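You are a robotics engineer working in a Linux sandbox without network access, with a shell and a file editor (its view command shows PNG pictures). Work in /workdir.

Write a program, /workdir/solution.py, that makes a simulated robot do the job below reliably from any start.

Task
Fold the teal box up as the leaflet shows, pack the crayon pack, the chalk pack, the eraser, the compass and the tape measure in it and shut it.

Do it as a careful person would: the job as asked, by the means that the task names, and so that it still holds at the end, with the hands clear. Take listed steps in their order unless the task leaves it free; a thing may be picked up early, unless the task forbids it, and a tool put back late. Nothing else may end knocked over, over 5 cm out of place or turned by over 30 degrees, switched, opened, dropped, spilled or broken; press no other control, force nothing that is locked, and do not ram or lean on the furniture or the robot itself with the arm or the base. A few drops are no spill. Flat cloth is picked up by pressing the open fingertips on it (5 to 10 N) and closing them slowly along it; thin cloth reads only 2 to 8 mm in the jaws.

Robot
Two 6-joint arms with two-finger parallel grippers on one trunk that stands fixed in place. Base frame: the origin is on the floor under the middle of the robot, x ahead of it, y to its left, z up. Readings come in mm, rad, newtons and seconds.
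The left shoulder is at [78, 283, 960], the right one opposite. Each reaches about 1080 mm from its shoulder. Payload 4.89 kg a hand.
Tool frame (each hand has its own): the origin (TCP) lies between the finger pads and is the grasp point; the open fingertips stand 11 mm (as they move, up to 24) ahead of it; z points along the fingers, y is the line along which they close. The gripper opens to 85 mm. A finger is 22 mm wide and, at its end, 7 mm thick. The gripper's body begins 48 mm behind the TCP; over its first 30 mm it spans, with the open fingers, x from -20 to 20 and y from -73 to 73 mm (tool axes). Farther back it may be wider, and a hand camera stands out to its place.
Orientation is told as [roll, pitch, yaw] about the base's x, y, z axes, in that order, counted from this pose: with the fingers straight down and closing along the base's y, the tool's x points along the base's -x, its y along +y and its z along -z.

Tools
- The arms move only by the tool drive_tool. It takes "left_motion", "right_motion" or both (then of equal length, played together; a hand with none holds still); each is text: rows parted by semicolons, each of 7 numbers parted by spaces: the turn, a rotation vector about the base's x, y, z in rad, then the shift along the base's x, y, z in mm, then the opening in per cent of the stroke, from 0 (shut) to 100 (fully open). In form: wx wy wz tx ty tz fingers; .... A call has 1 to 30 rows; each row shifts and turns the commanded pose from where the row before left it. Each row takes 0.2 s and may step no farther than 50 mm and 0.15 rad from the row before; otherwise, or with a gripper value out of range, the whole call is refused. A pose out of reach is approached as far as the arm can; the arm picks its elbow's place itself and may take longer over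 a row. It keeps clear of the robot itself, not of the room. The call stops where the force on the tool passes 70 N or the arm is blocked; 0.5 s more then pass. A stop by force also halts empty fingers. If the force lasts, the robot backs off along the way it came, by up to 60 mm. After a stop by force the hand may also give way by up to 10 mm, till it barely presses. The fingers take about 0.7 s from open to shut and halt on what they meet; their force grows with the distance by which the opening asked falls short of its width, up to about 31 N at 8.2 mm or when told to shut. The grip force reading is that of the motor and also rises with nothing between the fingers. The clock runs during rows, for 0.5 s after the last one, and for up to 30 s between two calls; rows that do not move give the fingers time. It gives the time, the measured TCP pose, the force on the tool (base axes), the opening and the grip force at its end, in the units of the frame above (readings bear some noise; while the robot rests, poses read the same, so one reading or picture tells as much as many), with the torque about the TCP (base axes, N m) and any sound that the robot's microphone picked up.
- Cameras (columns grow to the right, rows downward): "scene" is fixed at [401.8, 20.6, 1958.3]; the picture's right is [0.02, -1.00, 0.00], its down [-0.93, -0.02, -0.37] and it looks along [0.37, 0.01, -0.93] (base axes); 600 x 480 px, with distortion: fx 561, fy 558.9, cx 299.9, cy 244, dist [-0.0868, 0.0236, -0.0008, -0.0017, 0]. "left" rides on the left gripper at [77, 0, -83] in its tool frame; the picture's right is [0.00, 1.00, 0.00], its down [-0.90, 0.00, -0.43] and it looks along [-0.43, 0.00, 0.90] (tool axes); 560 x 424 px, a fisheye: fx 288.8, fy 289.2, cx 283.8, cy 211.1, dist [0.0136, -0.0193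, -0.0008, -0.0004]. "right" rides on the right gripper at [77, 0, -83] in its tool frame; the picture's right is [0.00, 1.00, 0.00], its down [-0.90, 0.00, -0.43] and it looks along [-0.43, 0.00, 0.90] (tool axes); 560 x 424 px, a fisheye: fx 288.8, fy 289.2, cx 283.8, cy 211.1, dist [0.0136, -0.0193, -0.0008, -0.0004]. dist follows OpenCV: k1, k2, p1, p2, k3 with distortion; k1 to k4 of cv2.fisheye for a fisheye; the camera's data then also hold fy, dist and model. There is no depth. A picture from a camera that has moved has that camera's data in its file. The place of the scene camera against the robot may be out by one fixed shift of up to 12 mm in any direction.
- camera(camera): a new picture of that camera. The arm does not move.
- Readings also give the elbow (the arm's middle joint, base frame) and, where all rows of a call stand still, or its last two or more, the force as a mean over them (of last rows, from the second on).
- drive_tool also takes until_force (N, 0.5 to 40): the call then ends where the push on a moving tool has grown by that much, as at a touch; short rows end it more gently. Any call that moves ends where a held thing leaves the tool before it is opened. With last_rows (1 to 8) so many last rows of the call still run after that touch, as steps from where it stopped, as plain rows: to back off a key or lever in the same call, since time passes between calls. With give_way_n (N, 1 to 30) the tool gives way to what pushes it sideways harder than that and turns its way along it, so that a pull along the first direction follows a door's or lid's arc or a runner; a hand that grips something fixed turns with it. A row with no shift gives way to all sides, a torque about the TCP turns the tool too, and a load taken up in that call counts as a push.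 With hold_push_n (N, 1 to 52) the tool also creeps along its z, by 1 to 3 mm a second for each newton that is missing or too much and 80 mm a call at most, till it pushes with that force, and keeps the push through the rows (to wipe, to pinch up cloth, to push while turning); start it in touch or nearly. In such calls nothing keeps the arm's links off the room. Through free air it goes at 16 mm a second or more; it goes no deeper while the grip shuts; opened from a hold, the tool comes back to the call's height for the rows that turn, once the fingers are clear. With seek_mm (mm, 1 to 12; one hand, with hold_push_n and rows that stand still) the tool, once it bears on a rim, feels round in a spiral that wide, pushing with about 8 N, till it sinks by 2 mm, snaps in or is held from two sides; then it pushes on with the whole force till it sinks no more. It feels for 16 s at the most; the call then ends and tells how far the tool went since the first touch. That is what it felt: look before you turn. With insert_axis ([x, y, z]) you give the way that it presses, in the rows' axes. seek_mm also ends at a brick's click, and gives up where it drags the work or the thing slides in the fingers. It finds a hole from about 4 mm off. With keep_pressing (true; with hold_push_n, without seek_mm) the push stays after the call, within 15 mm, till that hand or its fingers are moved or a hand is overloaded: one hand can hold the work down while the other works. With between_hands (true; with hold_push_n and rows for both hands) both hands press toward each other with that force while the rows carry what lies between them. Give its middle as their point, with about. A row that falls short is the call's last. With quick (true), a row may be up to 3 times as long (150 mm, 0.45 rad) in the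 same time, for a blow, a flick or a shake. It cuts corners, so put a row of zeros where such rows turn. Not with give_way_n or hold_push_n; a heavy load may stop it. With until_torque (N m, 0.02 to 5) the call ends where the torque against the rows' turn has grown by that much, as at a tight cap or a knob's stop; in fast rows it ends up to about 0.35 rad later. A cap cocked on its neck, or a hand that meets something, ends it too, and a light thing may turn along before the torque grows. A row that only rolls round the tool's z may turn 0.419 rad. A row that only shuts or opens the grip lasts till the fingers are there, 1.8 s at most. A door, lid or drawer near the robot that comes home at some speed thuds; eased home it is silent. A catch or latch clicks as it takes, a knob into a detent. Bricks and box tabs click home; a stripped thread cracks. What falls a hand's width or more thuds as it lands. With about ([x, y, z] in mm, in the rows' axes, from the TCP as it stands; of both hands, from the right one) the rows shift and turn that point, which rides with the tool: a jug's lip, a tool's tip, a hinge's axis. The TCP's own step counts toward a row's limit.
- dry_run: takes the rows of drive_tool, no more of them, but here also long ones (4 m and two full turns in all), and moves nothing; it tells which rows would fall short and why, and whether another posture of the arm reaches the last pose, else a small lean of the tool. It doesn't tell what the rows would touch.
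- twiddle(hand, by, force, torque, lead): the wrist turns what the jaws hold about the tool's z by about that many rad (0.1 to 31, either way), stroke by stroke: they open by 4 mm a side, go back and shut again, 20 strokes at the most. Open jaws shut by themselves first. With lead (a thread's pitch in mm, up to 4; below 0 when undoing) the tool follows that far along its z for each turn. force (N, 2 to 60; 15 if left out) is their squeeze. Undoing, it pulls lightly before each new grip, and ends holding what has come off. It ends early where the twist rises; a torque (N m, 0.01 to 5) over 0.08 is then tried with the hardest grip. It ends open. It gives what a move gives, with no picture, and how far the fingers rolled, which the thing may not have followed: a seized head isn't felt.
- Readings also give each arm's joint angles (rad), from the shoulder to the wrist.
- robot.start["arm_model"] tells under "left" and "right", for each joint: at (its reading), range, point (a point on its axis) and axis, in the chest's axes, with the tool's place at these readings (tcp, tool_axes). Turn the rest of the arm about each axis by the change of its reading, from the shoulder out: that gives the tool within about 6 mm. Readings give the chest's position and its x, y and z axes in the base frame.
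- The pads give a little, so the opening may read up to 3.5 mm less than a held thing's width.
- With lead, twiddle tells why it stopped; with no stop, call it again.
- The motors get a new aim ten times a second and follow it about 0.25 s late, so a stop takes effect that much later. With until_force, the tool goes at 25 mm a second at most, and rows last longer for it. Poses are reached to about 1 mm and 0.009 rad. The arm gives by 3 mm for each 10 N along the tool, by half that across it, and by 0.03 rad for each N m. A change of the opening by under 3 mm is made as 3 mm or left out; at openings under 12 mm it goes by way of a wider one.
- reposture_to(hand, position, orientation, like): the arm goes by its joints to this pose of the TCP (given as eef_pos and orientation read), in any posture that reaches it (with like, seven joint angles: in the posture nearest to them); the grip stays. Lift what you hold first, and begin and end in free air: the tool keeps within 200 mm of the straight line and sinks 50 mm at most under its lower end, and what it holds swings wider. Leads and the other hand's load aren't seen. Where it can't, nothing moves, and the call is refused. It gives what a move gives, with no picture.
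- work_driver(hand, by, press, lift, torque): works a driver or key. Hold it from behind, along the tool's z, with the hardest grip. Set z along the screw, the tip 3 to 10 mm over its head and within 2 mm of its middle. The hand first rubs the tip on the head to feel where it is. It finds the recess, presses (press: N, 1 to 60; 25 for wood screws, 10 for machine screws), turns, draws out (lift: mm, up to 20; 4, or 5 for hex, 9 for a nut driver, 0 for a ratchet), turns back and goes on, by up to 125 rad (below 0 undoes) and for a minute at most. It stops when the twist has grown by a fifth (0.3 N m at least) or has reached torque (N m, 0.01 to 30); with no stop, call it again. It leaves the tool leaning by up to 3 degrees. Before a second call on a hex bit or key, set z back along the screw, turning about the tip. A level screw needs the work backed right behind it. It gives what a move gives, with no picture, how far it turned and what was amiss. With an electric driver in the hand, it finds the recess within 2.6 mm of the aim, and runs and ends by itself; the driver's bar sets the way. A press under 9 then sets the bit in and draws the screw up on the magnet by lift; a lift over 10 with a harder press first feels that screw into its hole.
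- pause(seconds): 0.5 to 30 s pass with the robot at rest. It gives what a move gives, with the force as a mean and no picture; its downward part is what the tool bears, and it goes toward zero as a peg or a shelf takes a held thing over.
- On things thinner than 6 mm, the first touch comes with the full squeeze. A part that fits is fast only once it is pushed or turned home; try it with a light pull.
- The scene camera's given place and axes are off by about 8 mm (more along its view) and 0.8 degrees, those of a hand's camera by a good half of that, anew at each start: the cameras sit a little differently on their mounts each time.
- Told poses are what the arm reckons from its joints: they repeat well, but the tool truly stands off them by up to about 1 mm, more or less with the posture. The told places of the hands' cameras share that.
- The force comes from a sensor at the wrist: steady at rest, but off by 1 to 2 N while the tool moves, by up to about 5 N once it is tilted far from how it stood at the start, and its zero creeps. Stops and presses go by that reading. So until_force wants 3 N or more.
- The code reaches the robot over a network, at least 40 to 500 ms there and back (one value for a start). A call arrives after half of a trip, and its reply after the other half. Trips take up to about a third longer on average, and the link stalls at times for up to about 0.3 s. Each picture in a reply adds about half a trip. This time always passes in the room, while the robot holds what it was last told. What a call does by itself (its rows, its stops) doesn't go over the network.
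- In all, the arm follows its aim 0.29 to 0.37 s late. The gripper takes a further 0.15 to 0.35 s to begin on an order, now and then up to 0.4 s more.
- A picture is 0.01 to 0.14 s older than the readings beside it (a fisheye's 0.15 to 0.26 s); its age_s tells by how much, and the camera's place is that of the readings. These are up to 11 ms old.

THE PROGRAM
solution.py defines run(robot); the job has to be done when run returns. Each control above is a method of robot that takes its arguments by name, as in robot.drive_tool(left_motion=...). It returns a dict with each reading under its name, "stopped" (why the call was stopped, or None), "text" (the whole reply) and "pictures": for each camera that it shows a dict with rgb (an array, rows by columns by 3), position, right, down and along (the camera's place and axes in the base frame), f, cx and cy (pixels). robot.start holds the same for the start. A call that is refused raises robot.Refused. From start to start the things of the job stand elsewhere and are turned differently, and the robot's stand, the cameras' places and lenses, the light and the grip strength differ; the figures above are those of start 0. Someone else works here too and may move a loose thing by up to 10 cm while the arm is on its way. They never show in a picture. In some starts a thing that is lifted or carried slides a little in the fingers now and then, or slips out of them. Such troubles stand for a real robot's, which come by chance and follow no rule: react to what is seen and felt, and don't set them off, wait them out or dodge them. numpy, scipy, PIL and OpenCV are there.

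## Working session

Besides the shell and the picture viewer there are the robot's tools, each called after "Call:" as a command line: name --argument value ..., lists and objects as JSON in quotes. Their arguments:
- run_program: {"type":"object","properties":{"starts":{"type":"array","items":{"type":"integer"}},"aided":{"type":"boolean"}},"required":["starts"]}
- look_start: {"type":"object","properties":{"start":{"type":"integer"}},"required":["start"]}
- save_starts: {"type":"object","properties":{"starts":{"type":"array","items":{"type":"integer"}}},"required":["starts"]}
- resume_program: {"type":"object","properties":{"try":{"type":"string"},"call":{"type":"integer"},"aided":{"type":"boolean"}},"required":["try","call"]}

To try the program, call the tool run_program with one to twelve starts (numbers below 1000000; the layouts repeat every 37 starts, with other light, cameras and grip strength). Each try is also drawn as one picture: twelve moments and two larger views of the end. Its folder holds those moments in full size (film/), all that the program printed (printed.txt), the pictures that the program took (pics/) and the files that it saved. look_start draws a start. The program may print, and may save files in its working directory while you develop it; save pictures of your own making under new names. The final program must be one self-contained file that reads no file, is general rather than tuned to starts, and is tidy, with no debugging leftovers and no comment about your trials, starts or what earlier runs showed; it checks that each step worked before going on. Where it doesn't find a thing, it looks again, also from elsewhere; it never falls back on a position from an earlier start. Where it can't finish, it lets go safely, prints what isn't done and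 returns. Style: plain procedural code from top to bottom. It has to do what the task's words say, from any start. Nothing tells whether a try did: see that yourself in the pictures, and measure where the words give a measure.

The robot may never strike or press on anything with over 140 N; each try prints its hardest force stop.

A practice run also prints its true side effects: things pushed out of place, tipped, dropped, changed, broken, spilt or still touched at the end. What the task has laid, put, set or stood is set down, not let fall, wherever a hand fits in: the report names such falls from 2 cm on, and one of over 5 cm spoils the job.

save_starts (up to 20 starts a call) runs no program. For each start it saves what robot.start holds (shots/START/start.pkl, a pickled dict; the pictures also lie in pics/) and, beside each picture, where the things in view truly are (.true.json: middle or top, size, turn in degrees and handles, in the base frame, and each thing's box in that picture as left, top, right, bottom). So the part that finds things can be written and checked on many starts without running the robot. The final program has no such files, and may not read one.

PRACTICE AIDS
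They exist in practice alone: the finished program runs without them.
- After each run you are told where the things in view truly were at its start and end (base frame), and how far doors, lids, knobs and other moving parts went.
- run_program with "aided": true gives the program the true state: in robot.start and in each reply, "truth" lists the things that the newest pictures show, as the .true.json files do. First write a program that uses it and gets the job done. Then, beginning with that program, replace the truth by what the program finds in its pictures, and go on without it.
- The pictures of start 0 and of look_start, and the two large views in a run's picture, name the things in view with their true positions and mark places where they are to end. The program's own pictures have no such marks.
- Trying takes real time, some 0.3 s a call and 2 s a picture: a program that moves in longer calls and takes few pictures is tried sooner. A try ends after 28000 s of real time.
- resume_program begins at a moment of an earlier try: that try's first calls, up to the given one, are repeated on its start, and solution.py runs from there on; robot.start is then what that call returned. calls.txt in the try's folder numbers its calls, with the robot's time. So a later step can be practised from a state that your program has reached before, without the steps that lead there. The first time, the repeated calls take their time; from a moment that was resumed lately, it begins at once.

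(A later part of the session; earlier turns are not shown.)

Call:
run_program --starts '[96,88,104,105,81,82,83,84,71,72,73,75]'

```text
start 96: the program ran to its end; ended at 905 s after 404 calls; force stops 0; side effects: none; picture: runs/074_start96/film.png
truly, at the start (base frame, mm): teal box middle [753.0, 11.0, 741.0], turned 3.0 degrees; crayon pack middle [854.0, 449.0, 749.0], turned -134.0 degrees; teal box inside top [753.0, 12.0, 743.0], turned 3.0 degrees; chalk pack middle [721.0, 408.0, 750.0], turned -130.0 degrees; eraser middle [767.0, -336.0, 748.0], turned 83.0 degrees; compass middle [845.0, -282.0, 748.0], turned -134.0 degrees; tape measure middle [742.0, -247.0, 749.0], turned -87.0 degrees; teal box left lid wing middle [627.0, 203.0, 741.0], turned to 0.0 degrees (shut 90.0, open 0.0); teal box left back ear middle [622.0, 104.0, 741.0], turned to 0.0 degrees (shut 90.0, open 0.0); teal box lid middle [742.0, 207.0, 741.0], turned to 0.0 degrees (shut 90.0, open 0.0); teal box lid flap middle [737.0, 298.0, 741.0], turned to 0.0 degrees (shut 90.0, open 0.0); teal box back wall middle [747.0, 111.0, 741.0], turned to -0.0 degrees (shut 90.0, open 0.0); teal box left front ear middle [633.0, -98.0, 741.0], turned to -0.0 degrees (shut 90.0, open 0.0); teal box left side middle [627.0, 4.0, 741.0], turned to 0.0 degrees (shut 90.0, open 0.0); teal box inner wall middle [761.0, -144.0, 741.0], turned to -0.0 degrees (shut 90.0, open 0.0); teal box right lid wing middle [857.0, 216.0, 741.0], turned to 0.0 degrees (shut 90.0, open 0.0)
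truly, at the end (base frame, mm): teal box middle [769.0, 9.0, 741.0], turned 0.0 degrees; crayon pack middle [808.0, 57.0, 752.0], turned -179.0 degrees; teal box inside top [769.0, 10.0, 743.0], turned 0.0 degrees; chalk pack middle [802.0, -3.0, 753.0], turned -180.0 degrees; eraser middle [783.0, -42.0, 751.0], turned -179.0 degrees; compass middle [726.0, 50.0, 751.0], turned -179.0 degrees; tape measure middle [716.0, -5.0, 752.0], turned -57.0 degrees
truly, parts that move: teal box left lid wing turns from 90 (shut) to 0 (open) degrees: 0 at the start, 0 to 160.9 on the way, 94.9 at the end; teal box left back ear turns from 90 (shut) to 0 (open) degrees: 0 at the start, -37.6 to 149.7 on the way, 89.4 at the end; teal box lid turns from 90 (shut) to 0 (open) degrees: 0 at the start, -0.4 to 93.3 on the way, 93.3 at the end; teal box lid flap turns from 90 (shut) to 0 (open) degrees: 0 at the start, 0 to 106.6 on the way, 86 at the end; teal box back wall turns from 90 (shut) to 0 (open) degrees: -0 at the start, -0.9 to 90.5 on the way, 87.4 at the end; teal box left front ear turns from 90 (shut) to 0 (open) degrees: -0 at the start, -37.6 to 150.5 on the way, 89.6 at the end; teal box left side turns from 90 (shut) to 0 (open) degrees: 0 at the start, 0 to 148.9 on the way, 89.8 at the end; teal box inner wall turns from 90 (shut) to 0 (open) degrees: -0 at the start, -0 to 137.1 on the way, 87.7 at the end
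The box is folded, packed and shut.

start 88: the program ran to its end; ended at 930 s after 413 calls; force stops 0; side effects: none; picture: runs/074_start88/film.png
truly, at the start (base frame, mm): teal box middle [767.0, 144.0, 741.0], turned -9.0 degrees; crayon pack middle [866.0, 533.0, 749.0], turned -82.0 degrees; teal box inside top [767.0, 145.0, 743.0], turned -9.0 degrees; chalk pack middle [720.0, 542.0, 750.0], turned 71.0 degrees; eraser middle [723.0, -141.0, 748.0], turned 16.0 degrees; compass middle [912.0, -263.0, 748.0], turned -17.0 degrees; tape measure middle [699.0, -221.0, 749.0], turned -101.0 degrees; teal box left lid wing middle [685.0, 359.0, 741.0], turned to 0.0 degrees (shut 90.0, open 0.0); teal box left back ear middle [659.0, 263.0, 741.0], turned to 0.0 degrees (shut 90.0, open 0.0); teal box inner wall middle [742.0, -9.0, 741.0], turned to -0.0 degrees (shut 90.0, open 0.0); teal box lid middle [798.0, 338.0, 741.0], turned to 0.0 degrees (shut 90.0, open 0.0); teal box wall top middle [746.0, 17.0, 741.0], turned to -0.0 degrees (shut 90.0, open 0.0); teal box lid flap middle [813.0, 427.0, 741.0], turned to 0.0 degrees (shut 90.0, open 0.0); teal box back wall middle [783.0, 243.0, 741.0], turned to -0.0 degrees (shut 90.0, open 0.0); teal box front wall middle [751.0, 44.0, 741.0], turned to -0.0 degrees (shut 90.0, open 0.0); teal box left side middle [643.0, 164.0, 741.0], turned to 0.0 degrees (shut 90.0, open 0.0)
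truly, at the end (base frame, mm): teal box middle [765.0, 101.0, 741.0], turned 2.0 degrees; crayon pack middle [804.0, 151.0, 752.0], turned 1.0 degrees; teal box inside top [765.0, 103.0, 743.0], turned 2.0 degrees; chalk pack middle [798.0, 92.0, 753.0], turned 2.0 degrees; eraser middle [780.0, 54.0, 751.0], turned 2.0 degrees; compass middle [721.0, 141.0, 751.0], turned -60.0 degrees; tape measure middle [714.0, 84.0, 752.0], turned -71.0 degrees; teal box left back ear middle [688.0, 173.0, 766.0], turned to 89.4 degrees (shut 90.0, open 0.0)
truly, parts that move: teal box left lid wing turns from 90 (shut) to 0 (open) degrees: 0 at the start, 0 to 160.7 on the way, 94.6 at the end; teal box left back ear turns from 90 (shut) to 0 (open) degrees: 0 at the start, -34.1 to 146.1 on the way, 89.4 at the end; teal box inner wall turns from 90 (shut) to 0 (open) degrees: -0 at the start, -0 to 139.8 on the way, 89.6 at the end; teal box lid turns from 90 (shut) to 0 (open) degrees: 0 at the start, -0.4 to 93.1 on the way, 93.1 at the end; teal box wall top turns from 90 (shut) to 0 (open) degrees: -0 at the start, -0 to 90.6 on the way, 89.8 at the end; teal box lid flap turns from 90 (shut) to 0 (open) degrees: 0 at the start, 0 to 101.9 on the way, 86.2 at the end; teal box back wall turns from 90 (shut) to 0 (open) degrees: -0 at the start, -0.4 to 90.5 on the way, 87.4 at the end; teal box front wall turns from 90 (shut) to 0 (open) degrees: -0 at the start, -0.2 to 90.7 on the way, 89.4 at the end
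The box is folded, packed and shut.

start 104: the program ran to its end; ended at 885 s after 409 calls; force stops 0; side effects: none; picture: runs/074_start104/film.png
truly, at the start (base frame, mm): teal box middle [814.0, 27.0, 741.0], turned -9.0 degrees; crayon pack middle [920.0, 521.0, 749.0], turned 121.0 degrees; teal box inside top [814.0, 28.0, 743.0], turned -9.0 degrees; chalk pack middle [877.0, 370.0, 750.0], turned 177.0 degrees; eraser middle [709.0, -222.0, 748.0], turned -34.0 degrees; compass middle [944.0, -231.0, 748.0], turned -59.0 degrees; tape measure middle [847.0, -272.0, 749.0], turned 98.0 degrees; teal box left lid wing middle [731.0, 242.0, 741.0], turned to 0.0 degrees (shut 90.0, open 0.0); teal box left back ear middle [706.0, 146.0, 741.0], turned to 0.0 degrees (shut 90.0, open 0.0); teal box left front ear middle [674.0, -55.0, 741.0], turned to -0.0 degrees (shut 90.0, open 0.0); teal box inner wall middle [789.0, -126.0, 741.0], turned to -0.0 degrees (shut 90.0, open 0.0); teal box wall top middle [794.0, -100.0, 741.0], turned to -0.0 degrees (shut 90.0, open 0.0); teal box front wall middle [798.0, -73.0, 741.0], turned to -0.0 degrees (shut 90.0, open 0.0); teal box left side middle [690.0, 47.0, 741.0], turned to 0.0 degrees (shut 90.0, open 0.0); teal box lid flap middle [859.0, 311.0, 741.0], turned to 0.0 degrees (shut 90.0, open 0.0); teal box lid middle [845.0, 221.0, 741.0], turned to 0.0 degrees (shut 90.0, open 0.0)
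truly, at the end (base frame, mm): teal box middle [784.0, 11.0, 741.0], turned -1.0 degrees; crayon pack middle [824.0, 59.0, 752.0], turned 179.0 degrees; teal box inside top [784.0, 13.0, 743.0], turned -1.0 degrees; chalk pack middle [817.0, 0.0, 753.0], turned 179.0 degrees; eraser middle [798.0, -36.0, 751.0], turned -1.0 degrees; compass middle [742.0, 56.0, 751.0], turned -88.0 degrees; tape measure middle [731.0, 0.0, 752.0], turned 127.0 degrees
truly, parts that move: teal box left lid wing turns from 90 (shut) to 0 (open) degrees: 0 at the start, 0 to 160.3 on the way, 94.4 at the end; teal box left back ear turns from 90 (shut) to 0 (open) degrees: 0 at the start, -35.5 to 146.7 on the way, 89.4 at the end; teal box left front ear turns from 90 (shut) to 0 (open) degrees: -0 at the start, -35.5 to 150.4 on the way, 89.6 at the end; teal box inner wall turns from 90 (shut) to 0 (open) degrees: -0 at the start, -0 to 138.7 on the way, 88.2 at the end; teal box wall top turns from 90 (shut) to 0 (open) degrees: -0 at the start, -0.1 to 93 on the way, 91.2 at the end; teal box front wall turns from 90 (shut) to 0 (open) degrees: -0 at the start, -0.2 to 90.6 on the way, 89.4 at the end; teal box left side turns from 90 (shut) to 0 (open) degrees: 0 at the start, 0 to 148.4 on the way, 89.6 at the end; teal box lid flap turns from 90 (shut) to 0 (open) degrees: 0 at the start, 0 to 98.3 on the way, 86.1 at the end
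The box is folded, packed and shut.

start 105: the program ran to its end; ended at 844 s after 394 calls; force stops 0; side effects: none; picture: runs/074_start105/film.png
truly, at the start (base frame, mm): teal box middle [784.0, 133.0, 741.0], turned 21.0 degrees; crayon pack middle [873.0, 493.0, 749.0], turned -110.0 degrees; teal box inside top [783.0, 135.0, 743.0], turned 21.0 degrees; chalk pack middle [741.0, 526.0, 750.0], turned 52.0 degrees; eraser middle [785.0, -148.0, 748.0], turned -107.0 degrees; compass middle [898.0, -88.0, 748.0], turned 174.0 degrees; tape measure middle [836.0, -254.0, 749.0], turned -61.0 degrees; teal box left lid wing middle [604.0, 277.0, 741.0], turned to 0.0 degrees (shut 90.0, open 0.0); teal box left back ear middle [631.0, 181.0, 741.0], turned to 0.0 degrees (shut 90.0, open 0.0); teal box lid flap middle [679.0, 401.0, 741.0], turned to 0.0 degrees (shut 90.0, open 0.0); teal box lid middle [713.0, 316.0, 741.0], turned to 0.0 degrees (shut 90.0, open 0.0); teal box left side middle [667.0, 88.0, 741.0], turned to 0.0 degrees (shut 90.0, open 0.0); teal box back wall middle [747.0, 227.0, 741.0], turned to -0.0 degrees (shut 90.0, open 0.0)
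truly, at the end (base frame, mm): teal box middle [767.0, 116.0, 741.0], turned 1.0 degrees; crayon pack middle [805.0, 163.0, 752.0], turned -179.0 degrees; teal box inside top [767.0, 117.0, 743.0], turned 1.0 degrees; chalk pack middle [801.0, 104.0, 753.0], turned 1.0 degrees; eraser middle [781.0, 70.0, 751.0], turned 1.0 degrees; compass middle [723.0, 157.0, 751.0], turned 129.0 degrees; tape measure middle [714.0, 105.0, 752.0], turned -29.0 degrees; teal box left back ear middle [691.0, 188.0, 766.0], turned to 89.4 degrees (shut 90.0, open 0.0)
truly, parts that move: teal box left lid wing turns from 90 (shut) to 0 (open) degrees: 0 at the start, 0 to 157.3 on the way, 92.8 at the end; teal box left back ear turns from 90 (shut) to 0 (open) degrees: 0 at the start, -37.1 to 150.8 on the way, 89.4 at the end; teal box lid flap turns from 90 (shut) to 0 (open) degrees: 0 at the start, 0 to 106.2 on the way, 86.8 at the end; teal box lid turns from 90 (shut) to 0 (open) degrees: 0 at the start, -0.4 to 92.7 on the way, 92.7 at the end; teal box left side turns from 90 (shut) to 0 (open) degrees: 0 at the start, 0 to 148.8 on the way, 89.8 at the end; teal box back wall turns from 90 (shut) to 0 (open) degrees: -0 at the start, -0.9 to 90.5 on the way, 87.4 at the end; teal box front wall turns from 90 (shut) to 0 (open) degrees: -0 at the start, -0.2 to 90.7 on the way, 89.4 at the end; teal box wall top turns from 90 (shut) to 0 (open) degrees: -0 at the start, -0 to 95.1 on the way, 92.4 at the end
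The box is folded, packed and shut.

start 81: the program ran to its end; ended at 855 s after 396 calls; force stops 0; side effects: none; picture: runs/074_start81/film.png
truly, at the start (base frame, mm): teal box middle [772.0, 40.0, 741.0], turned -3.0 degrees; crayon pack middle [912.0, 476.0, 749.0], turned -78.0 degrees; teal box inside top [772.0, 41.0, 743.0], turned -3.0 degrees; chalk pack middle [690.0, 422.0, 750.0], turned -120.0 degrees; eraser middle [763.0, -205.0, 748.0], turned 77.0 degrees; compass middle [911.0, -245.0, 748.0], turned -165.0 degrees; tape measure middle [791.0, -348.0, 749.0], turned -116.0 degrees; teal box left lid wing middle [669.0, 246.0, 741.0], turned to 0.0 degrees (shut 90.0, open 0.0); teal box lid middle [784.0, 236.0, 741.0], turned to 0.0 degrees (shut 90.0, open 0.0); teal box lid flap middle [790.0, 326.0, 741.0], turned to 0.0 degrees (shut 90.0, open 0.0); teal box left back ear middle [653.0, 147.0, 741.0], turned to 0.0 degrees (shut 90.0, open 0.0); teal box inner wall middle [763.0, -115.0, 741.0], turned to -0.0 degrees (shut 90.0, open 0.0); teal box back wall middle [778.0, 140.0, 741.0], turned to -0.0 degrees (shut 90.0, open 0.0); teal box wall top middle [764.0, -88.0, 741.0], turned to -0.0 degrees (shut 90.0, open 0.0); teal box left front ear middle [641.0, -55.0, 741.0], turned to -0.0 degrees (shut 90.0, open 0.0); teal box front wall middle [766.0, -61.0, 741.0], turned to -0.0 degrees (shut 90.0, open 0.0)
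truly, at the end (base frame, mm): teal box middle [782.0, 44.0, 741.0], turned 1.0 degrees; crayon pack middle [821.0, 92.0, 752.0], turned 1.0 degrees; teal box inside top [782.0, 46.0, 743.0], turned 1.0 degrees; chalk pack middle [816.0, 32.0, 753.0], turned -180.0 degrees; eraser middle [796.0, -5.0, 751.0], turned -179.0 degrees; compass middle [740.0, 84.0, 751.0], turned 151.0 degrees; tape measure middle [731.0, 27.0, 752.0], turned -71.0 degrees
truly, parts that move: teal box left lid wing turns from 90 (shut) to 0 (open) degrees: 0 at the start, 0 to 161.7 on the way, 95.3 at the end; teal box lid turns from 90 (shut) to 0 (open) degrees: 0 at the start, -0.4 to 93.2 on the way, 93.2 at the end; teal box lid flap turns from 90 (shut) to 0 (open) degrees: 0 at the start, 0 to 98.8 on the way, 86.1 at the end; teal box left back ear turns from 90 (shut) to 0 (open) degrees: 0 at the start, -40.4 to 148.7 on the way, 89.4 at the end; teal box inner wall turns from 90 (shut) to 0 (open) degrees: -0 at the start, -0 to 139.1 on the way, 87.1 at the end; teal box back wall turns from 90 (shut) to 0 (open) degrees: -0 at the start, -0.6 to 90.5 on the way, 87.4 at the end; teal box wall top turns from 90 (shut) to 0 (open) degrees: -0 at the start, -0 to 95 on the way, 92.3 at the end; teal box left front ear turns from 90 (shut) to 0 (open) degrees: -0 at the start, -40.5 to 149 on the way, 89.6 at the end
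The box is folded, packed and shut.

start 82: the program ran to its end; ended at 846 s after 400 calls; force stops 0; side effects: none; picture: runs/074_start82/film.png
truly, at the start (base frame, mm): teal box middle [794.0, 39.0, 741.0], turned -5.0 degrees; crayon pack middle [853.0, 498.0, 749.0], turned -7.0 degrees; teal box inside top [794.0, 40.0, 743.0], turned -5.0 degrees; chalk pack middle [727.0, 432.0, 750.0], turned 139.0 degrees; eraser middle [907.0, -188.0, 748.0], turned 141.0 degrees; compass middle [777.0, -226.0, 748.0], turned 142.0 degrees; tape measure middle [760.0, -332.0, 749.0], turned -139.0 degrees; teal box left back ear middle [678.0, 150.0, 741.0], turned to 0.0 degrees (shut 90.0, open 0.0); teal box left lid wing middle [697.0, 248.0, 741.0], turned to 0.0 degrees (shut 90.0, open 0.0); teal box left front ear middle [660.0, -52.0, 741.0], turned to -0.0 degrees (shut 90.0, open 0.0); teal box left side middle [669.0, 50.0, 741.0], turned to 0.0 degrees (shut 90.0, open 0.0); teal box inner wall middle [780.0, -116.0, 741.0], turned to -0.0 degrees (shut 90.0, open 0.0); teal box wall top middle [782.0, -89.0, 741.0], turned to -0.0 degrees (shut 90.0, open 0.0); teal box front wall middle [785.0, -62.0, 741.0], turned to -0.0 degrees (shut 90.0, open 0.0); teal box back wall middle [803.0, 139.0, 741.0], turned to -0.0 degrees (shut 90.0, open 0.0); teal box lid middle [812.0, 234.0, 741.0], turned to 0.0 degrees (shut 90.0, open 0.0)
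truly, at the end (base frame, mm): teal box middle [783.0, 21.0, 741.0], turned 1.0 degrees; crayon pack middle [821.0, 67.0, 752.0], turned 1.0 degrees; teal box inside top [783.0, 23.0, 743.0], turned 1.0 degrees; chalk pack middle [816.0, 9.0, 753.0], turned -180.0 degrees; eraser middle [797.0, -27.0, 751.0], turned -179.0 degrees; compass middle [740.0, 61.0, 751.0], turned 98.0 degrees; tape measure middle [730.0, 4.0, 752.0], turned -93.0 degrees
truly, parts that move: teal box left back ear turns from 90 (shut) to 0 (open) degrees: 0 at the start, -38 to 150.1 on the way, 89.4 at the end; teal box left lid wing turns from 90 (shut) to 0 (open) degrees: 0 at the start, 0 to 159.2 on the way, 94 at the end; teal box left front ear turns from 90 (shut) to 0 (open) degrees: -0 at the start, -38 to 149.7 on the way, 89.6 at the end; teal box left side turns from 90 (shut) to 0 (open) degrees: 0 at the start, 0 to 149 on the way, 90.4 at the end; teal box inner wall turns from 90 (shut) to 0 (open) degrees: -0 at the start, -0 to 139.4 on the way, 87.1 at the end; teal box wall top turns from 90 (shut) to 0 (open) degrees: -0 at the start, -0 to 95 on the way, 92.2 at the end; teal box front wall turns from 90 (shut) to 0 (open) degrees: -0 at the start, -0 to 90.7 on the way, 89.4 at the end; teal box back wall turns from 90 (shut) to 0 (open) degrees: -0 at the start, -0.7 to 90.5 on the way, 87.4 at the end
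The box is folded, packed and shut.

start 83: the program ran to its end; ended at 803 s after 394 calls; force stops 0; side effects: none; picture: runs/074_start83/film.png
truly, at the start (base frame, mm): teal box middle [775.0, 50.0, 741.0], turned 7.0 degrees; crayon pack middle [844.0, 478.0, 749.0], turned 97.0 degrees; teal box inside top [774.0, 52.0, 743.0], turned 7.0 degrees; chalk pack middle [715.0, 429.0, 750.0], turned -63.0 degrees; eraser middle [847.0, -332.0, 748.0], turned -65.0 degrees; compass middle [732.0, -241.0, 748.0], turned -33.0 degrees; tape measure middle [841.0, -244.0, 749.0], turned 135.0 degrees; teal box left lid wing middle [636.0, 234.0, 741.0], turned to 0.0 degrees (shut 90.0, open 0.0); teal box lid flap middle [740.0, 335.0, 741.0], turned to 0.0 degrees (shut 90.0, open 0.0); teal box lid middle [751.0, 245.0, 741.0], turned to 0.0 degrees (shut 90.0, open 0.0); teal box left back ear middle [638.0, 134.0, 741.0], turned to 0.0 degrees (shut 90.0, open 0.0); teal box left front ear middle [662.0, -67.0, 741.0], turned to -0.0 degrees (shut 90.0, open 0.0); teal box back wall middle [762.0, 150.0, 741.0], turned to -0.0 degrees (shut 90.0, open 0.0); teal box right lid wing middle [865.0, 262.0, 741.0], turned to 0.0 degrees (shut 90.0, open 0.0); teal box left side middle [650.0, 35.0, 741.0], turned to 0.0 degrees (shut 90.0, open 0.0); teal box inner wall middle [793.0, -104.0, 741.0], turned to -0.0 degrees (shut 90.0, open 0.0)
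truly, at the end (base frame, mm): teal box middle [782.0, -4.0, 741.0], turned 1.0 degrees; crayon pack middle [819.0, 43.0, 752.0], turned -179.0 degrees; teal box inside top [782.0, -2.0, 743.0], turned 1.0 degrees; chalk pack middle [814.0, -15.0, 753.0], turned 1.0 degrees; eraser middle [796.0, -53.0, 751.0], turned 0.0 degrees; compass middle [738.0, 36.0, 751.0], turned -77.0 degrees; tape measure middle [728.0, -17.0, 752.0], turned 166.0 degrees
truly, parts that move: teal box left lid wing turns from 90 (shut) to 0 (open) degrees: 0 at the start, 0 to 157.9 on the way, 93 at the end; teal box lid flap turns from 90 (shut) to 0 (open) degrees: 0 at the start, 0 to 106.8 on the way, 85.9 at the end; teal box lid turns from 90 (shut) to 0 (open) degrees: 0 at the start, -0.4 to 93.5 on the way, 93.5 at the end; teal box left back ear turns from 90 (shut) to 0 (open) degrees: 0 at the start, -42.7 to 150.6 on the way, 89.4 at the end; teal box left front ear turns from 90 (shut) to 0 (open) degrees: -0 at the start, -42.8 to 152.1 on the way, 89.6 at the end; teal box back wall turns from 90 (shut) to 0 (open) degrees: -0 at the start, -0.7 to 90.5 on the way, 87.4 at the end; teal box right lid wing turns from 90 (shut) to 0 (open) degrees: 0 at the start, 0 to 160.2 on the way, 94.3 at the end; teal box left side turns from 90 (shut) to 0 (open) degrees: 0 at the start, 0 to 150.1 on the way, 90.3 at the end
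The box is folded, packed and shut.

start 84: the program ran to its end; ended at 919 s after 398 calls; force stops 0; side effects: none; picture: runs/074_start84/film.png
truly, at the start (base frame, mm): teal box middle [833.0, 74.0, 741.0], turned 21.0 degrees; crayon pack middle [871.0, 562.0, 749.0], turned 162.0 degrees; teal box inside top [832.0, 76.0, 743.0], turned 21.0 degrees; chalk pack middle [881.0, 440.0, 750.0], turned 7.0 degrees; eraser middle [706.0, -174.0, 748.0], turned 123.0 degrees; compass middle [877.0, -382.0, 748.0], turned 99.0 degrees; tape measure middle [899.0, -176.0, 749.0], turned 72.0 degrees; teal box lid flap middle [731.0, 343.0, 741.0], turned to 0.0 degrees (shut 90.0, open 0.0); teal box lid middle [763.0, 258.0, 741.0], turned to 0.0 degrees (shut 90.0, open 0.0); teal box left lid wing middle [654.0, 220.0, 741.0], turned to 0.0 degrees (shut 90.0, open 0.0); teal box right lid wing middle [870.0, 301.0, 741.0], turned to 0.0 degrees (shut 90.0, open 0.0); teal box back wall middle [797.0, 168.0, 741.0], turned to -0.0 degrees (shut 90.0, open 0.0); teal box left back ear middle [680.0, 123.0, 741.0], turned to 0.0 degrees (shut 90.0, open 0.0); teal box right back ear middle [915.0, 212.0, 741.0], turned to 0.0 degrees (shut 90.0, open 0.0); teal box left front ear middle [751.0, -66.0, 741.0], turned to -0.0 degrees (shut 90.0, open 0.0); teal box left side middle [715.0, 30.0, 741.0], turned to 0.0 degrees (shut 90.0, open 0.0)
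truly, at the end (base frame, mm): teal box middle [781.0, 53.0, 741.0], turned 0.0 degrees; crayon pack middle [818.0, 100.0, 752.0], turned -179.0 degrees; teal box inside top [781.0, 55.0, 743.0], turned 0.0 degrees; chalk pack middle [812.0, 41.0, 753.0], turned 0.0 degrees; eraser middle [794.0, 6.0, 751.0], turned -179.0 degrees; compass middle [739.0, 93.0, 751.0], turned 70.0 degrees; tape measure middle [730.0, 41.0, 752.0], turned 27.0 degrees
truly, parts that move: teal box lid flap turns from 90 (shut) to 0 (open) degrees: 0 at the start, 0 to 108.4 on the way, 86.5 at the end; teal box lid turns from 90 (shut) to 0 (open) degrees: 0 at the start, -0.4 to 93.1 on the way, 93.1 at the end; teal box left lid wing turns from 90 (shut) to 0 (open) degrees: 0 at the start, 0 to 158.6 on the way, 93.6 at the end; teal box right lid wing turns from 90 (shut) to 0 (open) degrees: 0 at the start, 0 to 163.7 on the way, 96.5 at the end; teal box back wall turns from 90 (shut) to 0 (open) degrees: -0 at the start, -0.7 to 90.5 on the way, 87.4 at the end; teal box left back ear turns from 90 (shut) to 0 (open) degrees: 0 at the start, -37.9 to 149.3 on the way, 89.4 at the end; teal box right back ear turns from 90 (shut) to 0 (open) degrees: 0 at the start, -37.4 to 149.2 on the way, 89.4 at the end; teal box left front ear turns from 90 (shut) to 0 (open) degrees: -0 at the start, -38 to 150.9 on the way, 89.6 at the end
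The box is folded, packed and shut.

start 71: the program ran to its end; ended at 872 s after 410 calls; force stops 0; side effects: none; picture: runs/074_start71/film.png
truly, at the start (base frame, mm): teal box middle [789.0, 53.0, 741.0], turned 1.0 degrees; crayon pack middle [704.0, 432.0, 749.0], turned 15.0 degrees; teal box inside top [789.0, 55.0, 743.0], turned 1.0 degrees; chalk pack middle [886.0, 434.0, 750.0], turned 56.0 degrees; eraser middle [806.0, -380.0, 748.0], turned -15.0 degrees; compass middle [887.0, -211.0, 748.0], turned 173.0 degrees; tape measure middle [717.0, -248.0, 749.0], turned 113.0 degrees; teal box left lid wing middle [670.0, 250.0, 741.0], turned to 0.0 degrees (shut 90.0, open 0.0); teal box left back ear middle [662.0, 150.0, 741.0], turned to 0.0 degrees (shut 90.0, open 0.0); teal box left side middle [664.0, 50.0, 741.0], turned to 0.0 degrees (shut 90.0, open 0.0); teal box lid middle [785.0, 249.0, 741.0], turned to 0.0 degrees (shut 90.0, open 0.0); teal box left front ear middle [666.0, -52.0, 741.0], turned to -0.0 degrees (shut 90.0, open 0.0); teal box back wall middle [787.0, 154.0, 741.0], turned to -0.0 degrees (shut 90.0, open 0.0); teal box lid flap middle [783.0, 340.0, 741.0], turned to 0.0 degrees (shut 90.0, open 0.0); teal box inner wall middle [793.0, -102.0, 741.0], turned to 0.0 degrees (shut 90.0, open 0.0); teal box wall top middle [792.0, -75.0, 741.0], turned to -0.0 degrees (shut 90.0, open 0.0)
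truly, at the end (base frame, mm): teal box middle [784.0, 9.0, 741.0], turned 0.0 degrees; crayon pack middle [822.0, 57.0, 752.0], turned 1.0 degrees; teal box inside top [784.0, 11.0, 743.0], turned 0.0 degrees; chalk pack middle [816.0, -1.0, 753.0], turned 0.0 degrees; eraser middle [799.0, -36.0, 751.0], turned 0.0 degrees; compass middle [741.0, 52.0, 751.0], turned 128.0 degrees; tape measure middle [731.0, -3.0, 752.0], turned 144.0 degrees
truly, parts that move: teal box left lid wing turns from 90 (shut) to 0 (open) degrees: 0 at the start, 0 to 158.4 on the way, 93.4 at the end; teal box left back ear turns from 90 (shut) to 0 (open) degrees: 0 at the start, -43.9 to 148 on the way, 89.4 at the end; teal box left side turns from 90 (shut) to 0 (open) degrees: 0 at the start, 0 to 150.5 on the way, 89.8 at the end; teal box lid turns from 90 (shut) to 0 (open) degrees: 0 at the start, -0.4 to 93.8 on the way, 93.8 at the end; teal box left front ear turns from 90 (shut) to 0 (open) degrees: -0 at the start, -44 to 152.7 on the way, 89.6 at the end; teal box back wall turns from 90 (shut) to 0 (open) degrees: -0 at the start, -0.4 to 90.5 on the way, 87.5 at the end; teal box lid flap turns from 90 (shut) to 0 (open) degrees: 0 at the start, 0 to 113.7 on the way, 85.8 at the end; teal box inner wall turns from 90 (shut) to 0 (open) degrees: 0 at the start, 0 to 141.3 on the way, 87 at the end
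The box is folded, packed and shut.

start 72: the program ran to its end; ended at 1155 s after 531 calls; force stops 0; side effects: none; picture: runs/074_start72/film.png
truly, at the start (base frame, mm): teal box middle [828.0, -48.0, 741.0], turned 29.0 degrees; crayon pack middle [890.0, 299.0, 749.0], turned -167.0 degrees; teal box inside top [827.0, -47.0, 743.0], turned 29.0 degrees; chalk pack middle [748.0, 356.0, 750.0], turned 140.0 degrees; eraser middle [796.0, -299.0, 748.0], turned -108.0 degrees; compass middle [727.0, -287.0, 748.0], turned -160.0 degrees; tape measure middle [883.0, -307.0, 749.0], turned -147.0 degrees; teal box left lid wing middle [630.0, 69.0, 741.0], turned to 0.0 degrees (shut 90.0, open 0.0); teal box left front ear middle [769.0, -199.0, 741.0], turned to -0.0 degrees (shut 90.0, open 0.0); teal box lid flap middle [687.0, 202.0, 741.0], turned to 0.0 degrees (shut 90.0, open 0.0); teal box lid middle [732.0, 123.0, 741.0], turned to -0.0 degrees (shut 90.0, open 0.0); teal box left back ear middle [670.0, -23.0, 741.0], turned to 0.0 degrees (shut 90.0, open 0.0); teal box left side middle [719.0, -110.0, 741.0], turned to 0.0 degrees (shut 90.0, open 0.0); teal box back wall middle [779.0, 39.0, 741.0], turned to -0.0 degrees (shut 90.0, open 0.0); teal box inner wall middle [904.0, -184.0, 741.0], turned to -0.0 degrees (shut 90.0, open 0.0); teal box wall top middle [891.0, -160.0, 741.0], turned to -0.0 degrees (shut 90.0, open 0.0)
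truly, at the end (base frame, mm): teal box middle [778.0, -7.0, 741.0], turned -1.0 degrees; crayon pack middle [738.0, 42.0, 752.0], turned 180.0 degrees; teal box inside top [778.0, -5.0, 743.0], turned -1.0 degrees; chalk pack middle [743.0, -17.0, 753.0], turned 179.0 degrees; eraser middle [763.0, -52.0, 751.0], turned 179.0 degrees; compass middle [820.0, 34.0, 751.0], turned -145.0 degrees; tape measure middle [827.0, -18.0, 752.0], turned 153.0 degrees
truly, parts that move: teal box left lid wing turns from 90 (shut) to 0 (open) degrees: 0 at the start, 0 to 159.1 on the way, 93.8 at the end; teal box left front ear turns from 90 (shut) to 0 (open) degrees: -0 at the start, -33.5 to 151.2 on the way, 89.6 at the end; teal box lid flap turns from 90 (shut) to 0 (open) degrees: 0 at the start, 0 to 102.9 on the way, 86.1 at the end; teal box lid turns from 90 (shut) to 0 (open) degrees: -0 at the start, -0.4 to 93.3 on the way, 93.3 at the end; teal box left back ear turns from 90 (shut) to 0 (open) degrees: 0 at the start, -33.4 to 148.1 on the way, 89.4 at the end; teal box left side turns from 90 (shut) to 0 (open) degrees: 0 at the start, -0.1 to 147.9 on the way, 89.6 at the end; teal box back wall turns from 90 (shut) to 0 (open) degrees: -0 at the start, -1 to 90.5 on the way, 87.4 at the end; teal box inner wall turns from 90 (shut) to 0 (open) degrees: -0 at the start, -0 to 138.8 on the way, 87.3 at the end
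Trouble in folding the lid's wings and flap: something lies in the way.
Trouble in folding the lid's wings and flap: something lies in the way.
The box is folded, packed and shut.

start 73: the program ran to its end; ended at 867 s after 399 calls; force stops 0; side effects: none; picture: runs/074_start73/film.png
truly, at the start (base frame, mm): teal box middle [750.0, -34.0, 741.0], turned 6.0 degrees; crayon pack middle [824.0, 366.0, 749.0], turned -163.0 degrees; teal box inside top [750.0, -33.0, 743.0], turned 6.0 degrees; chalk pack middle [692.0, 357.0, 750.0], turned -59.0 degrees; eraser middle [649.0, -292.0, 748.0], turned -113.0 degrees; compass middle [766.0, -292.0, 748.0], turned -160.0 degrees; tape measure middle [891.0, -235.0, 749.0], turned 22.0 degrees; teal box lid flap middle [723.0, 252.0, 741.0], turned to 0.0 degrees (shut 90.0, open 0.0); teal box lid middle [731.0, 161.0, 741.0], turned to 0.0 degrees (shut 90.0, open 0.0); teal box left lid wing middle [616.0, 153.0, 741.0], turned to 0.0 degrees (shut 90.0, open 0.0); teal box left front ear middle [635.0, -149.0, 741.0], turned to -0.0 degrees (shut 90.0, open 0.0); teal box right lid wing middle [846.0, 175.0, 741.0], turned to 0.0 degrees (shut 90.0, open 0.0); teal box inner wall middle [765.0, -189.0, 741.0], turned to -0.0 degrees (shut 90.0, open 0.0); teal box wall top middle [763.0, -162.0, 741.0], turned to -0.0 degrees (shut 90.0, open 0.0); teal box back wall middle [741.0, 66.0, 741.0], turned to -0.0 degrees (shut 90.0, open 0.0); teal box left side middle [625.0, -47.0, 741.0], turned to 0.0 degrees (shut 90.0, open 0.0)
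truly, at the end (base frame, mm): teal box middle [763.0, -34.0, 741.0], turned 0.0 degrees; crayon pack middle [724.0, 13.0, 752.0], turned 180.0 degrees; teal box inside top [763.0, -32.0, 743.0], turned 0.0 degrees; chalk pack middle [729.0, -45.0, 753.0], turned 0.0 degrees; eraser middle [749.0, -84.0, 751.0], turned 0.0 degrees; compass middle [805.0, 7.0, 751.0], turned -124.0 degrees; tape measure middle [817.0, -49.0, 752.0], turned -38.0 degrees
truly, parts that move: teal box lid flap turns from 90 (shut) to 0 (open) degrees: 0 at the start, 0 to 99.7 on the way, 86.1 at the end; teal box lid turns from 90 (shut) to 0 (open) degrees: 0 at the start, -0.4 to 93.1 on the way, 93.1 at the end; teal box left lid wing turns from 90 (shut) to 0 (open) degrees: 0 at the start, 0 to 160.3 on the way, 94.3 at the end; teal box left front ear turns from 90 (shut) to 0 (open) degrees: -0 at the start, -34.8 to 149.3 on the way, 89.6 at the end; teal box right lid wing turns from 90 (shut) to 0 (open) degrees: 0 at the start, 0 to 159.7 on the way, 94 at the end; teal box inner wall turns from 90 (shut) to 0 (open) degrees: -0 at the start, -0 to 135.5 on the way, 87.3 at the end; teal box wall top turns from 90 (shut) to 0 (open) degrees: -0 at the start, -0 to 95.1 on the way, 92.3 at the end; teal box back wall turns from 90 (shut) to 0 (open) degrees: -0 at the start, -0.9 to 90.5 on the way, 87.4 at the end
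The box is folded, packed and shut.

start 75: the program ran to its end; ended at 943 s after 430 calls; force stops 0; side effects: none; picture: runs/074_start75/film.png
truly, at the start (base frame, mm): teal box middle [757.0, 161.0, 741.0], turned 167.0 degrees; crayon pack middle [825.0, 525.0, 749.0], turned -99.0 degrees; teal box inside top [756.0, 159.0, 743.0], turned 167.0 degrees; chalk pack middle [751.0, 432.0, 750.0], turned 9.0 degrees; eraser middle [909.0, -176.0, 748.0], turned -11.0 degrees; compass middle [835.0, -229.0, 748.0], turned -98.0 degrees; tape measure middle [680.0, -302.0, 749.0], turned -136.0 degrees; teal box lid flap middle [690.0, -119.0, 741.0], turned to 0.0 degrees (shut 90.0, open 0.0); teal box right front ear middle [658.0, 290.0, 741.0], turned to -0.0 degrees (shut 90.0, open 0.0); teal box right side middle [634.0, 190.0, 741.0], turned to 0.0 degrees (shut 90.0, open 0.0); teal box lid middle [711.0, -30.0, 741.0], turned to 0.0 degrees (shut 90.0, open 0.0); teal box left lid wing middle [823.0, -60.0, 741.0], turned to 0.0 degrees (shut 90.0, open 0.0); teal box right lid wing middle [598.0, -6.0, 741.0], turned to 0.0 degrees (shut 90.0, open 0.0); teal box right back ear middle [611.0, 92.0, 741.0], turned to 0.0 degrees (shut 90.0, open 0.0); teal box front wall middle [780.0, 259.0, 741.0], turned to -0.0 degrees (shut 90.0, open 0.0); teal box wall top middle [786.0, 286.0, 741.0], turned to -0.0 degrees (shut 90.0, open 0.0)
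truly, at the end (base frame, mm): teal box middle [771.0, 112.0, 741.0], turned 170.0 degrees; teal box inside top [770.0, 111.0, 743.0], turned 170.0 degrees
truly, parts that move: teal box lid flap turns from 90 (shut) to 0 (open) degrees: 0 at the start, 0 to 106.9 on the way, 86.4 at the end; teal box right front ear turns from 90 (shut) to 0 (open) degrees: -0 at the start, -40.6 to 164.1 on the way, 89.6 at the end; teal box right side turns from 90 (shut) to 0 (open) degrees: 0 at the start, 0 to 149.6 on the way, 89.8 at the end; teal box lid turns from 90 (shut) to 0 (open) degrees: 0 at the start, -0.4 to 93 on the way, 93 at the end; teal box left lid wing turns from 90 (shut) to 0 (open) degrees: 0 at the start, 0 to 162.5 on the way, 95.7 at the end; teal box right lid wing turns from 90 (shut) to 0 (open) degrees: 0 at the start, 0 to 158.5 on the way, 93.5 at the end; teal box right back ear turns from 90 (shut) to 0 (open) degrees: 0 at the start, -40.5 to 151.3 on the way, 89.4 at the end; teal box front wall turns from 90 (shut) to 0 (open) degrees: -0 at the start, -0.2 to 90.8 on the way, 89.4 at the end
The box is folded, packed and shut.
```

View /workdir/runs/074_start75/film.png

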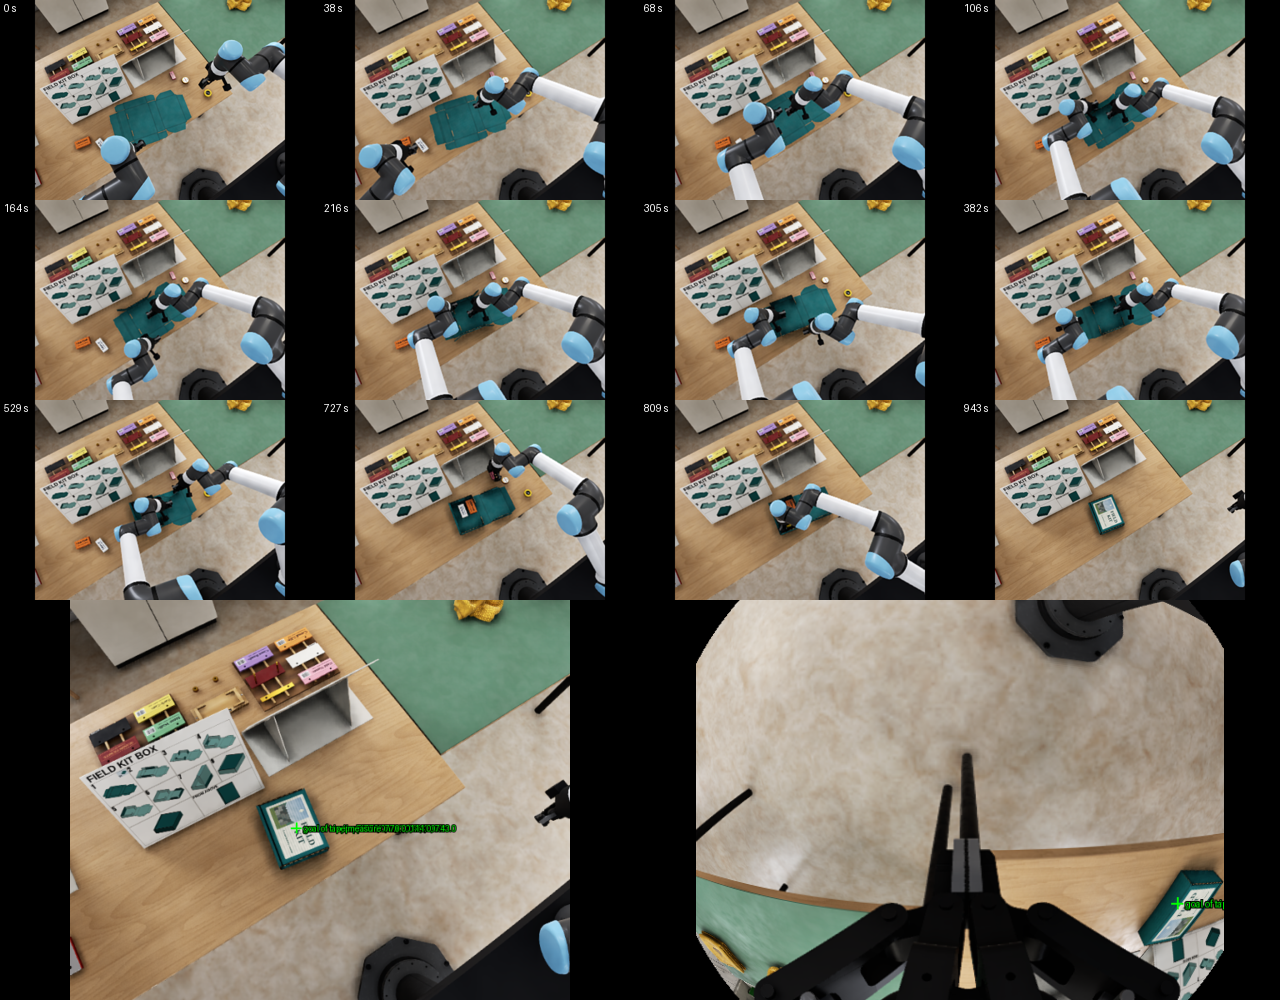

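View /workdir/runs/074_start72/film.png

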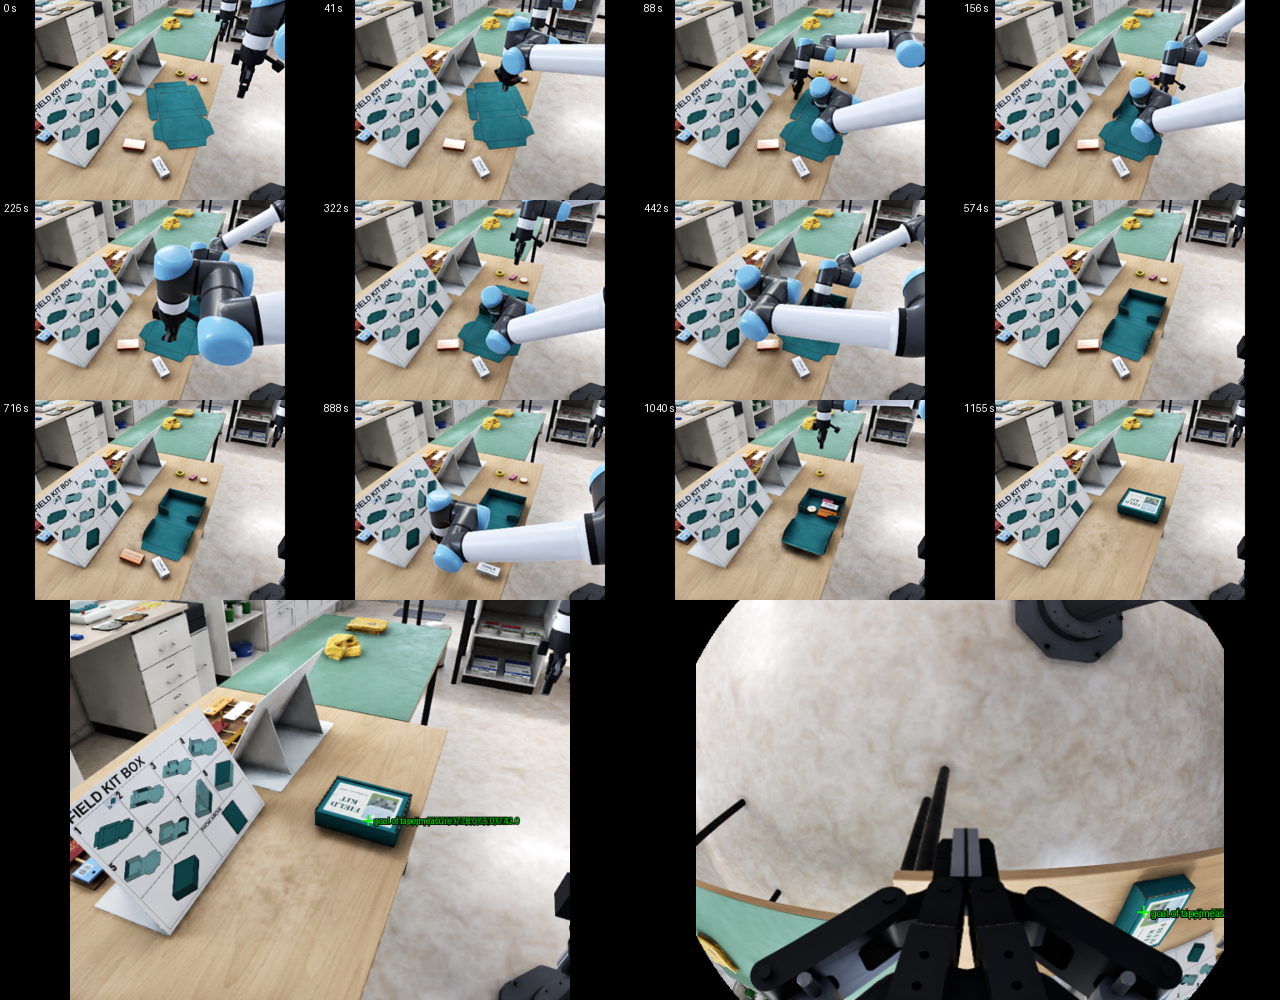

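```bash
cd /workdir; ls runs/074_start75/pics/*.png | xargs -n1 basename | tr '\n' ' '; echo; ls runs/074_start72/pics/*.png | xargs -n1 basename | tr '\n' ' '; echo; cat dev/mont.py | head -30
```

```text
000_left.png 000_right.png 000_scene.png 002_scene.png 005_left.png 007_left.png 010_left.png 012_left.png 017_right.png 020_right.png 023_right.png 025_right.png 037_left.png 046_left.png 059_left.png 070_left.png 081_left.png 093_left.png 103_left.png 120_left.png 130_left.png 142_right.png 158_right.png 170_left.png 177_left.png 189_left.png 198_left.png 206_left.png 256_left.png 263_right.png 274_right.png 283_right.png 294_right.png 303_right.png 315_right.png 323_right.png 328_left.png 330_left.png 332_left.png 334_left.png 345_left.png 347_left.png 349_left.png 351_left.png 353_left.png 355_left.png 357_left.png 368_left.png 371_right.png 373_right.png 375_right.png 386_right.png 388_right.png 390_right.png 392_right.png 403_right.png 405_right.png 407_right.png 409_right.png 420_right.png 423_left.png 425_left.png 427_left.png 429_left.png 431_left.png 433_left.png 435_left.png 437_left.png 439_left.png 441_left.png 444_left.png 446_left.png 448_left.png 453_right.png 462_right.png 480_left.png 
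000_left.png 000_right.png 000_scene.png 002_scene.png 005_right.png 007_right.png 010_right.png 012_right.png 017_left.png 020_left.png 022_left.png 025_left.png 036_right.png 045_right.png 058_right.png 069_right.png 083_right.png 093_right.png 110_right.png 123_left.png 139_left.png 152_right.png 158_right.png 171_right.png 180_right.png 187_right.png 237_right.png 244_left.png 256_left.png 265_left.png 277_left.png 286_left.png 297_scene.png 299_left.png 302_right.png 304_scene.png 306_right.png 308_right.png 310_right.png 312_right.png 314_right.png 316_right.png 319_left.png 322_left.png 324_left.png 326_left.png 336_left.png 339_left.png 341_left.png 355_left.png 365_scene.png 367_left.png 370_right.png 372_scene.png 374_right.png 376_right.png 378_right.png 380_right.png 382_right.png 384_right.png 387_left.png 389_left.png 391_left.png 393_left.png 404_left.png 406_left.png 408_left.png 425_left.png 436_left.png 444_left.png 449_right.png 452_left.png 454_left.png 456_left.png 467_left.png 469_left.png 471_left.png 473_left.png 484_left.png 487_right.png 489_right.png 491_right.png 498_right.png 500_right.png 502_right.png 504_right.png 515_right.png 517_right.png 519_right.png 521_right.png 531_right.png 534_right.png 536_right.png 538_right.png 548_right.png 550_right.png 555_left.png 565_left.png 582_right.png 
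import sys, cv2, numpy as np
def mont(files, cols, scale=1.0, labels=None):
    ims=[cv2.imread(f) if isinstance(f,str) else f for f in files]
    h=max(i.shape[0] for i in ims); w=max(i.shape[1] for i in ims)
    rows=(len(ims)+cols-1)//cols
    out=np.zeros((rows*h,cols*w,3),np.uint8)
    for k,i in enumerate(ims):
        out[(k//cols)*h:(k//cols)*h+i.shape[0],(k%cols)*w:(k%cols)*w+i.shape[1]]=i
        if labels: cv2.putText(out,str(labels[k]),((k%cols)*w+5,(k//cols)*h+22),0,0.7,(0,0,255),2)
    if scale!=1: out=cv2.resize(out,None,fx=scale,fy=scale,interpolation=cv2.INTER_AREA if scale<1 else cv2.INTER_CUBIC)
    return out
if __name__=='__main__':
    cv2.imwrite(sys.argv[1],mont(sys.argv[4:],int(sys.argv[2]),float(sys.argv[3]),labels=[f.split('/')[-1][:-4] for f in sys.argv[4:]]))
```

```bash
cd /workdir; p=runs/074_start72/pics; q=runs/074_start75/pics; python3 dev/mont.py /tmp/m.png 3 0.85 $q/462_right.png $q/420_right.png $q/093_left.png $p/286_left.png $p/299_left.png $p/304_scene.png $p/355_left.png $p/367_left.png $p/425_left.png; python3 dev/mont.py /tmp/m2.png 3 0.85 $q/081_left.png $q/093_left.png $q/103_left.png $q/120_left.png $q/130_left.png $q/142_right.png
```

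```text
(no output)
```

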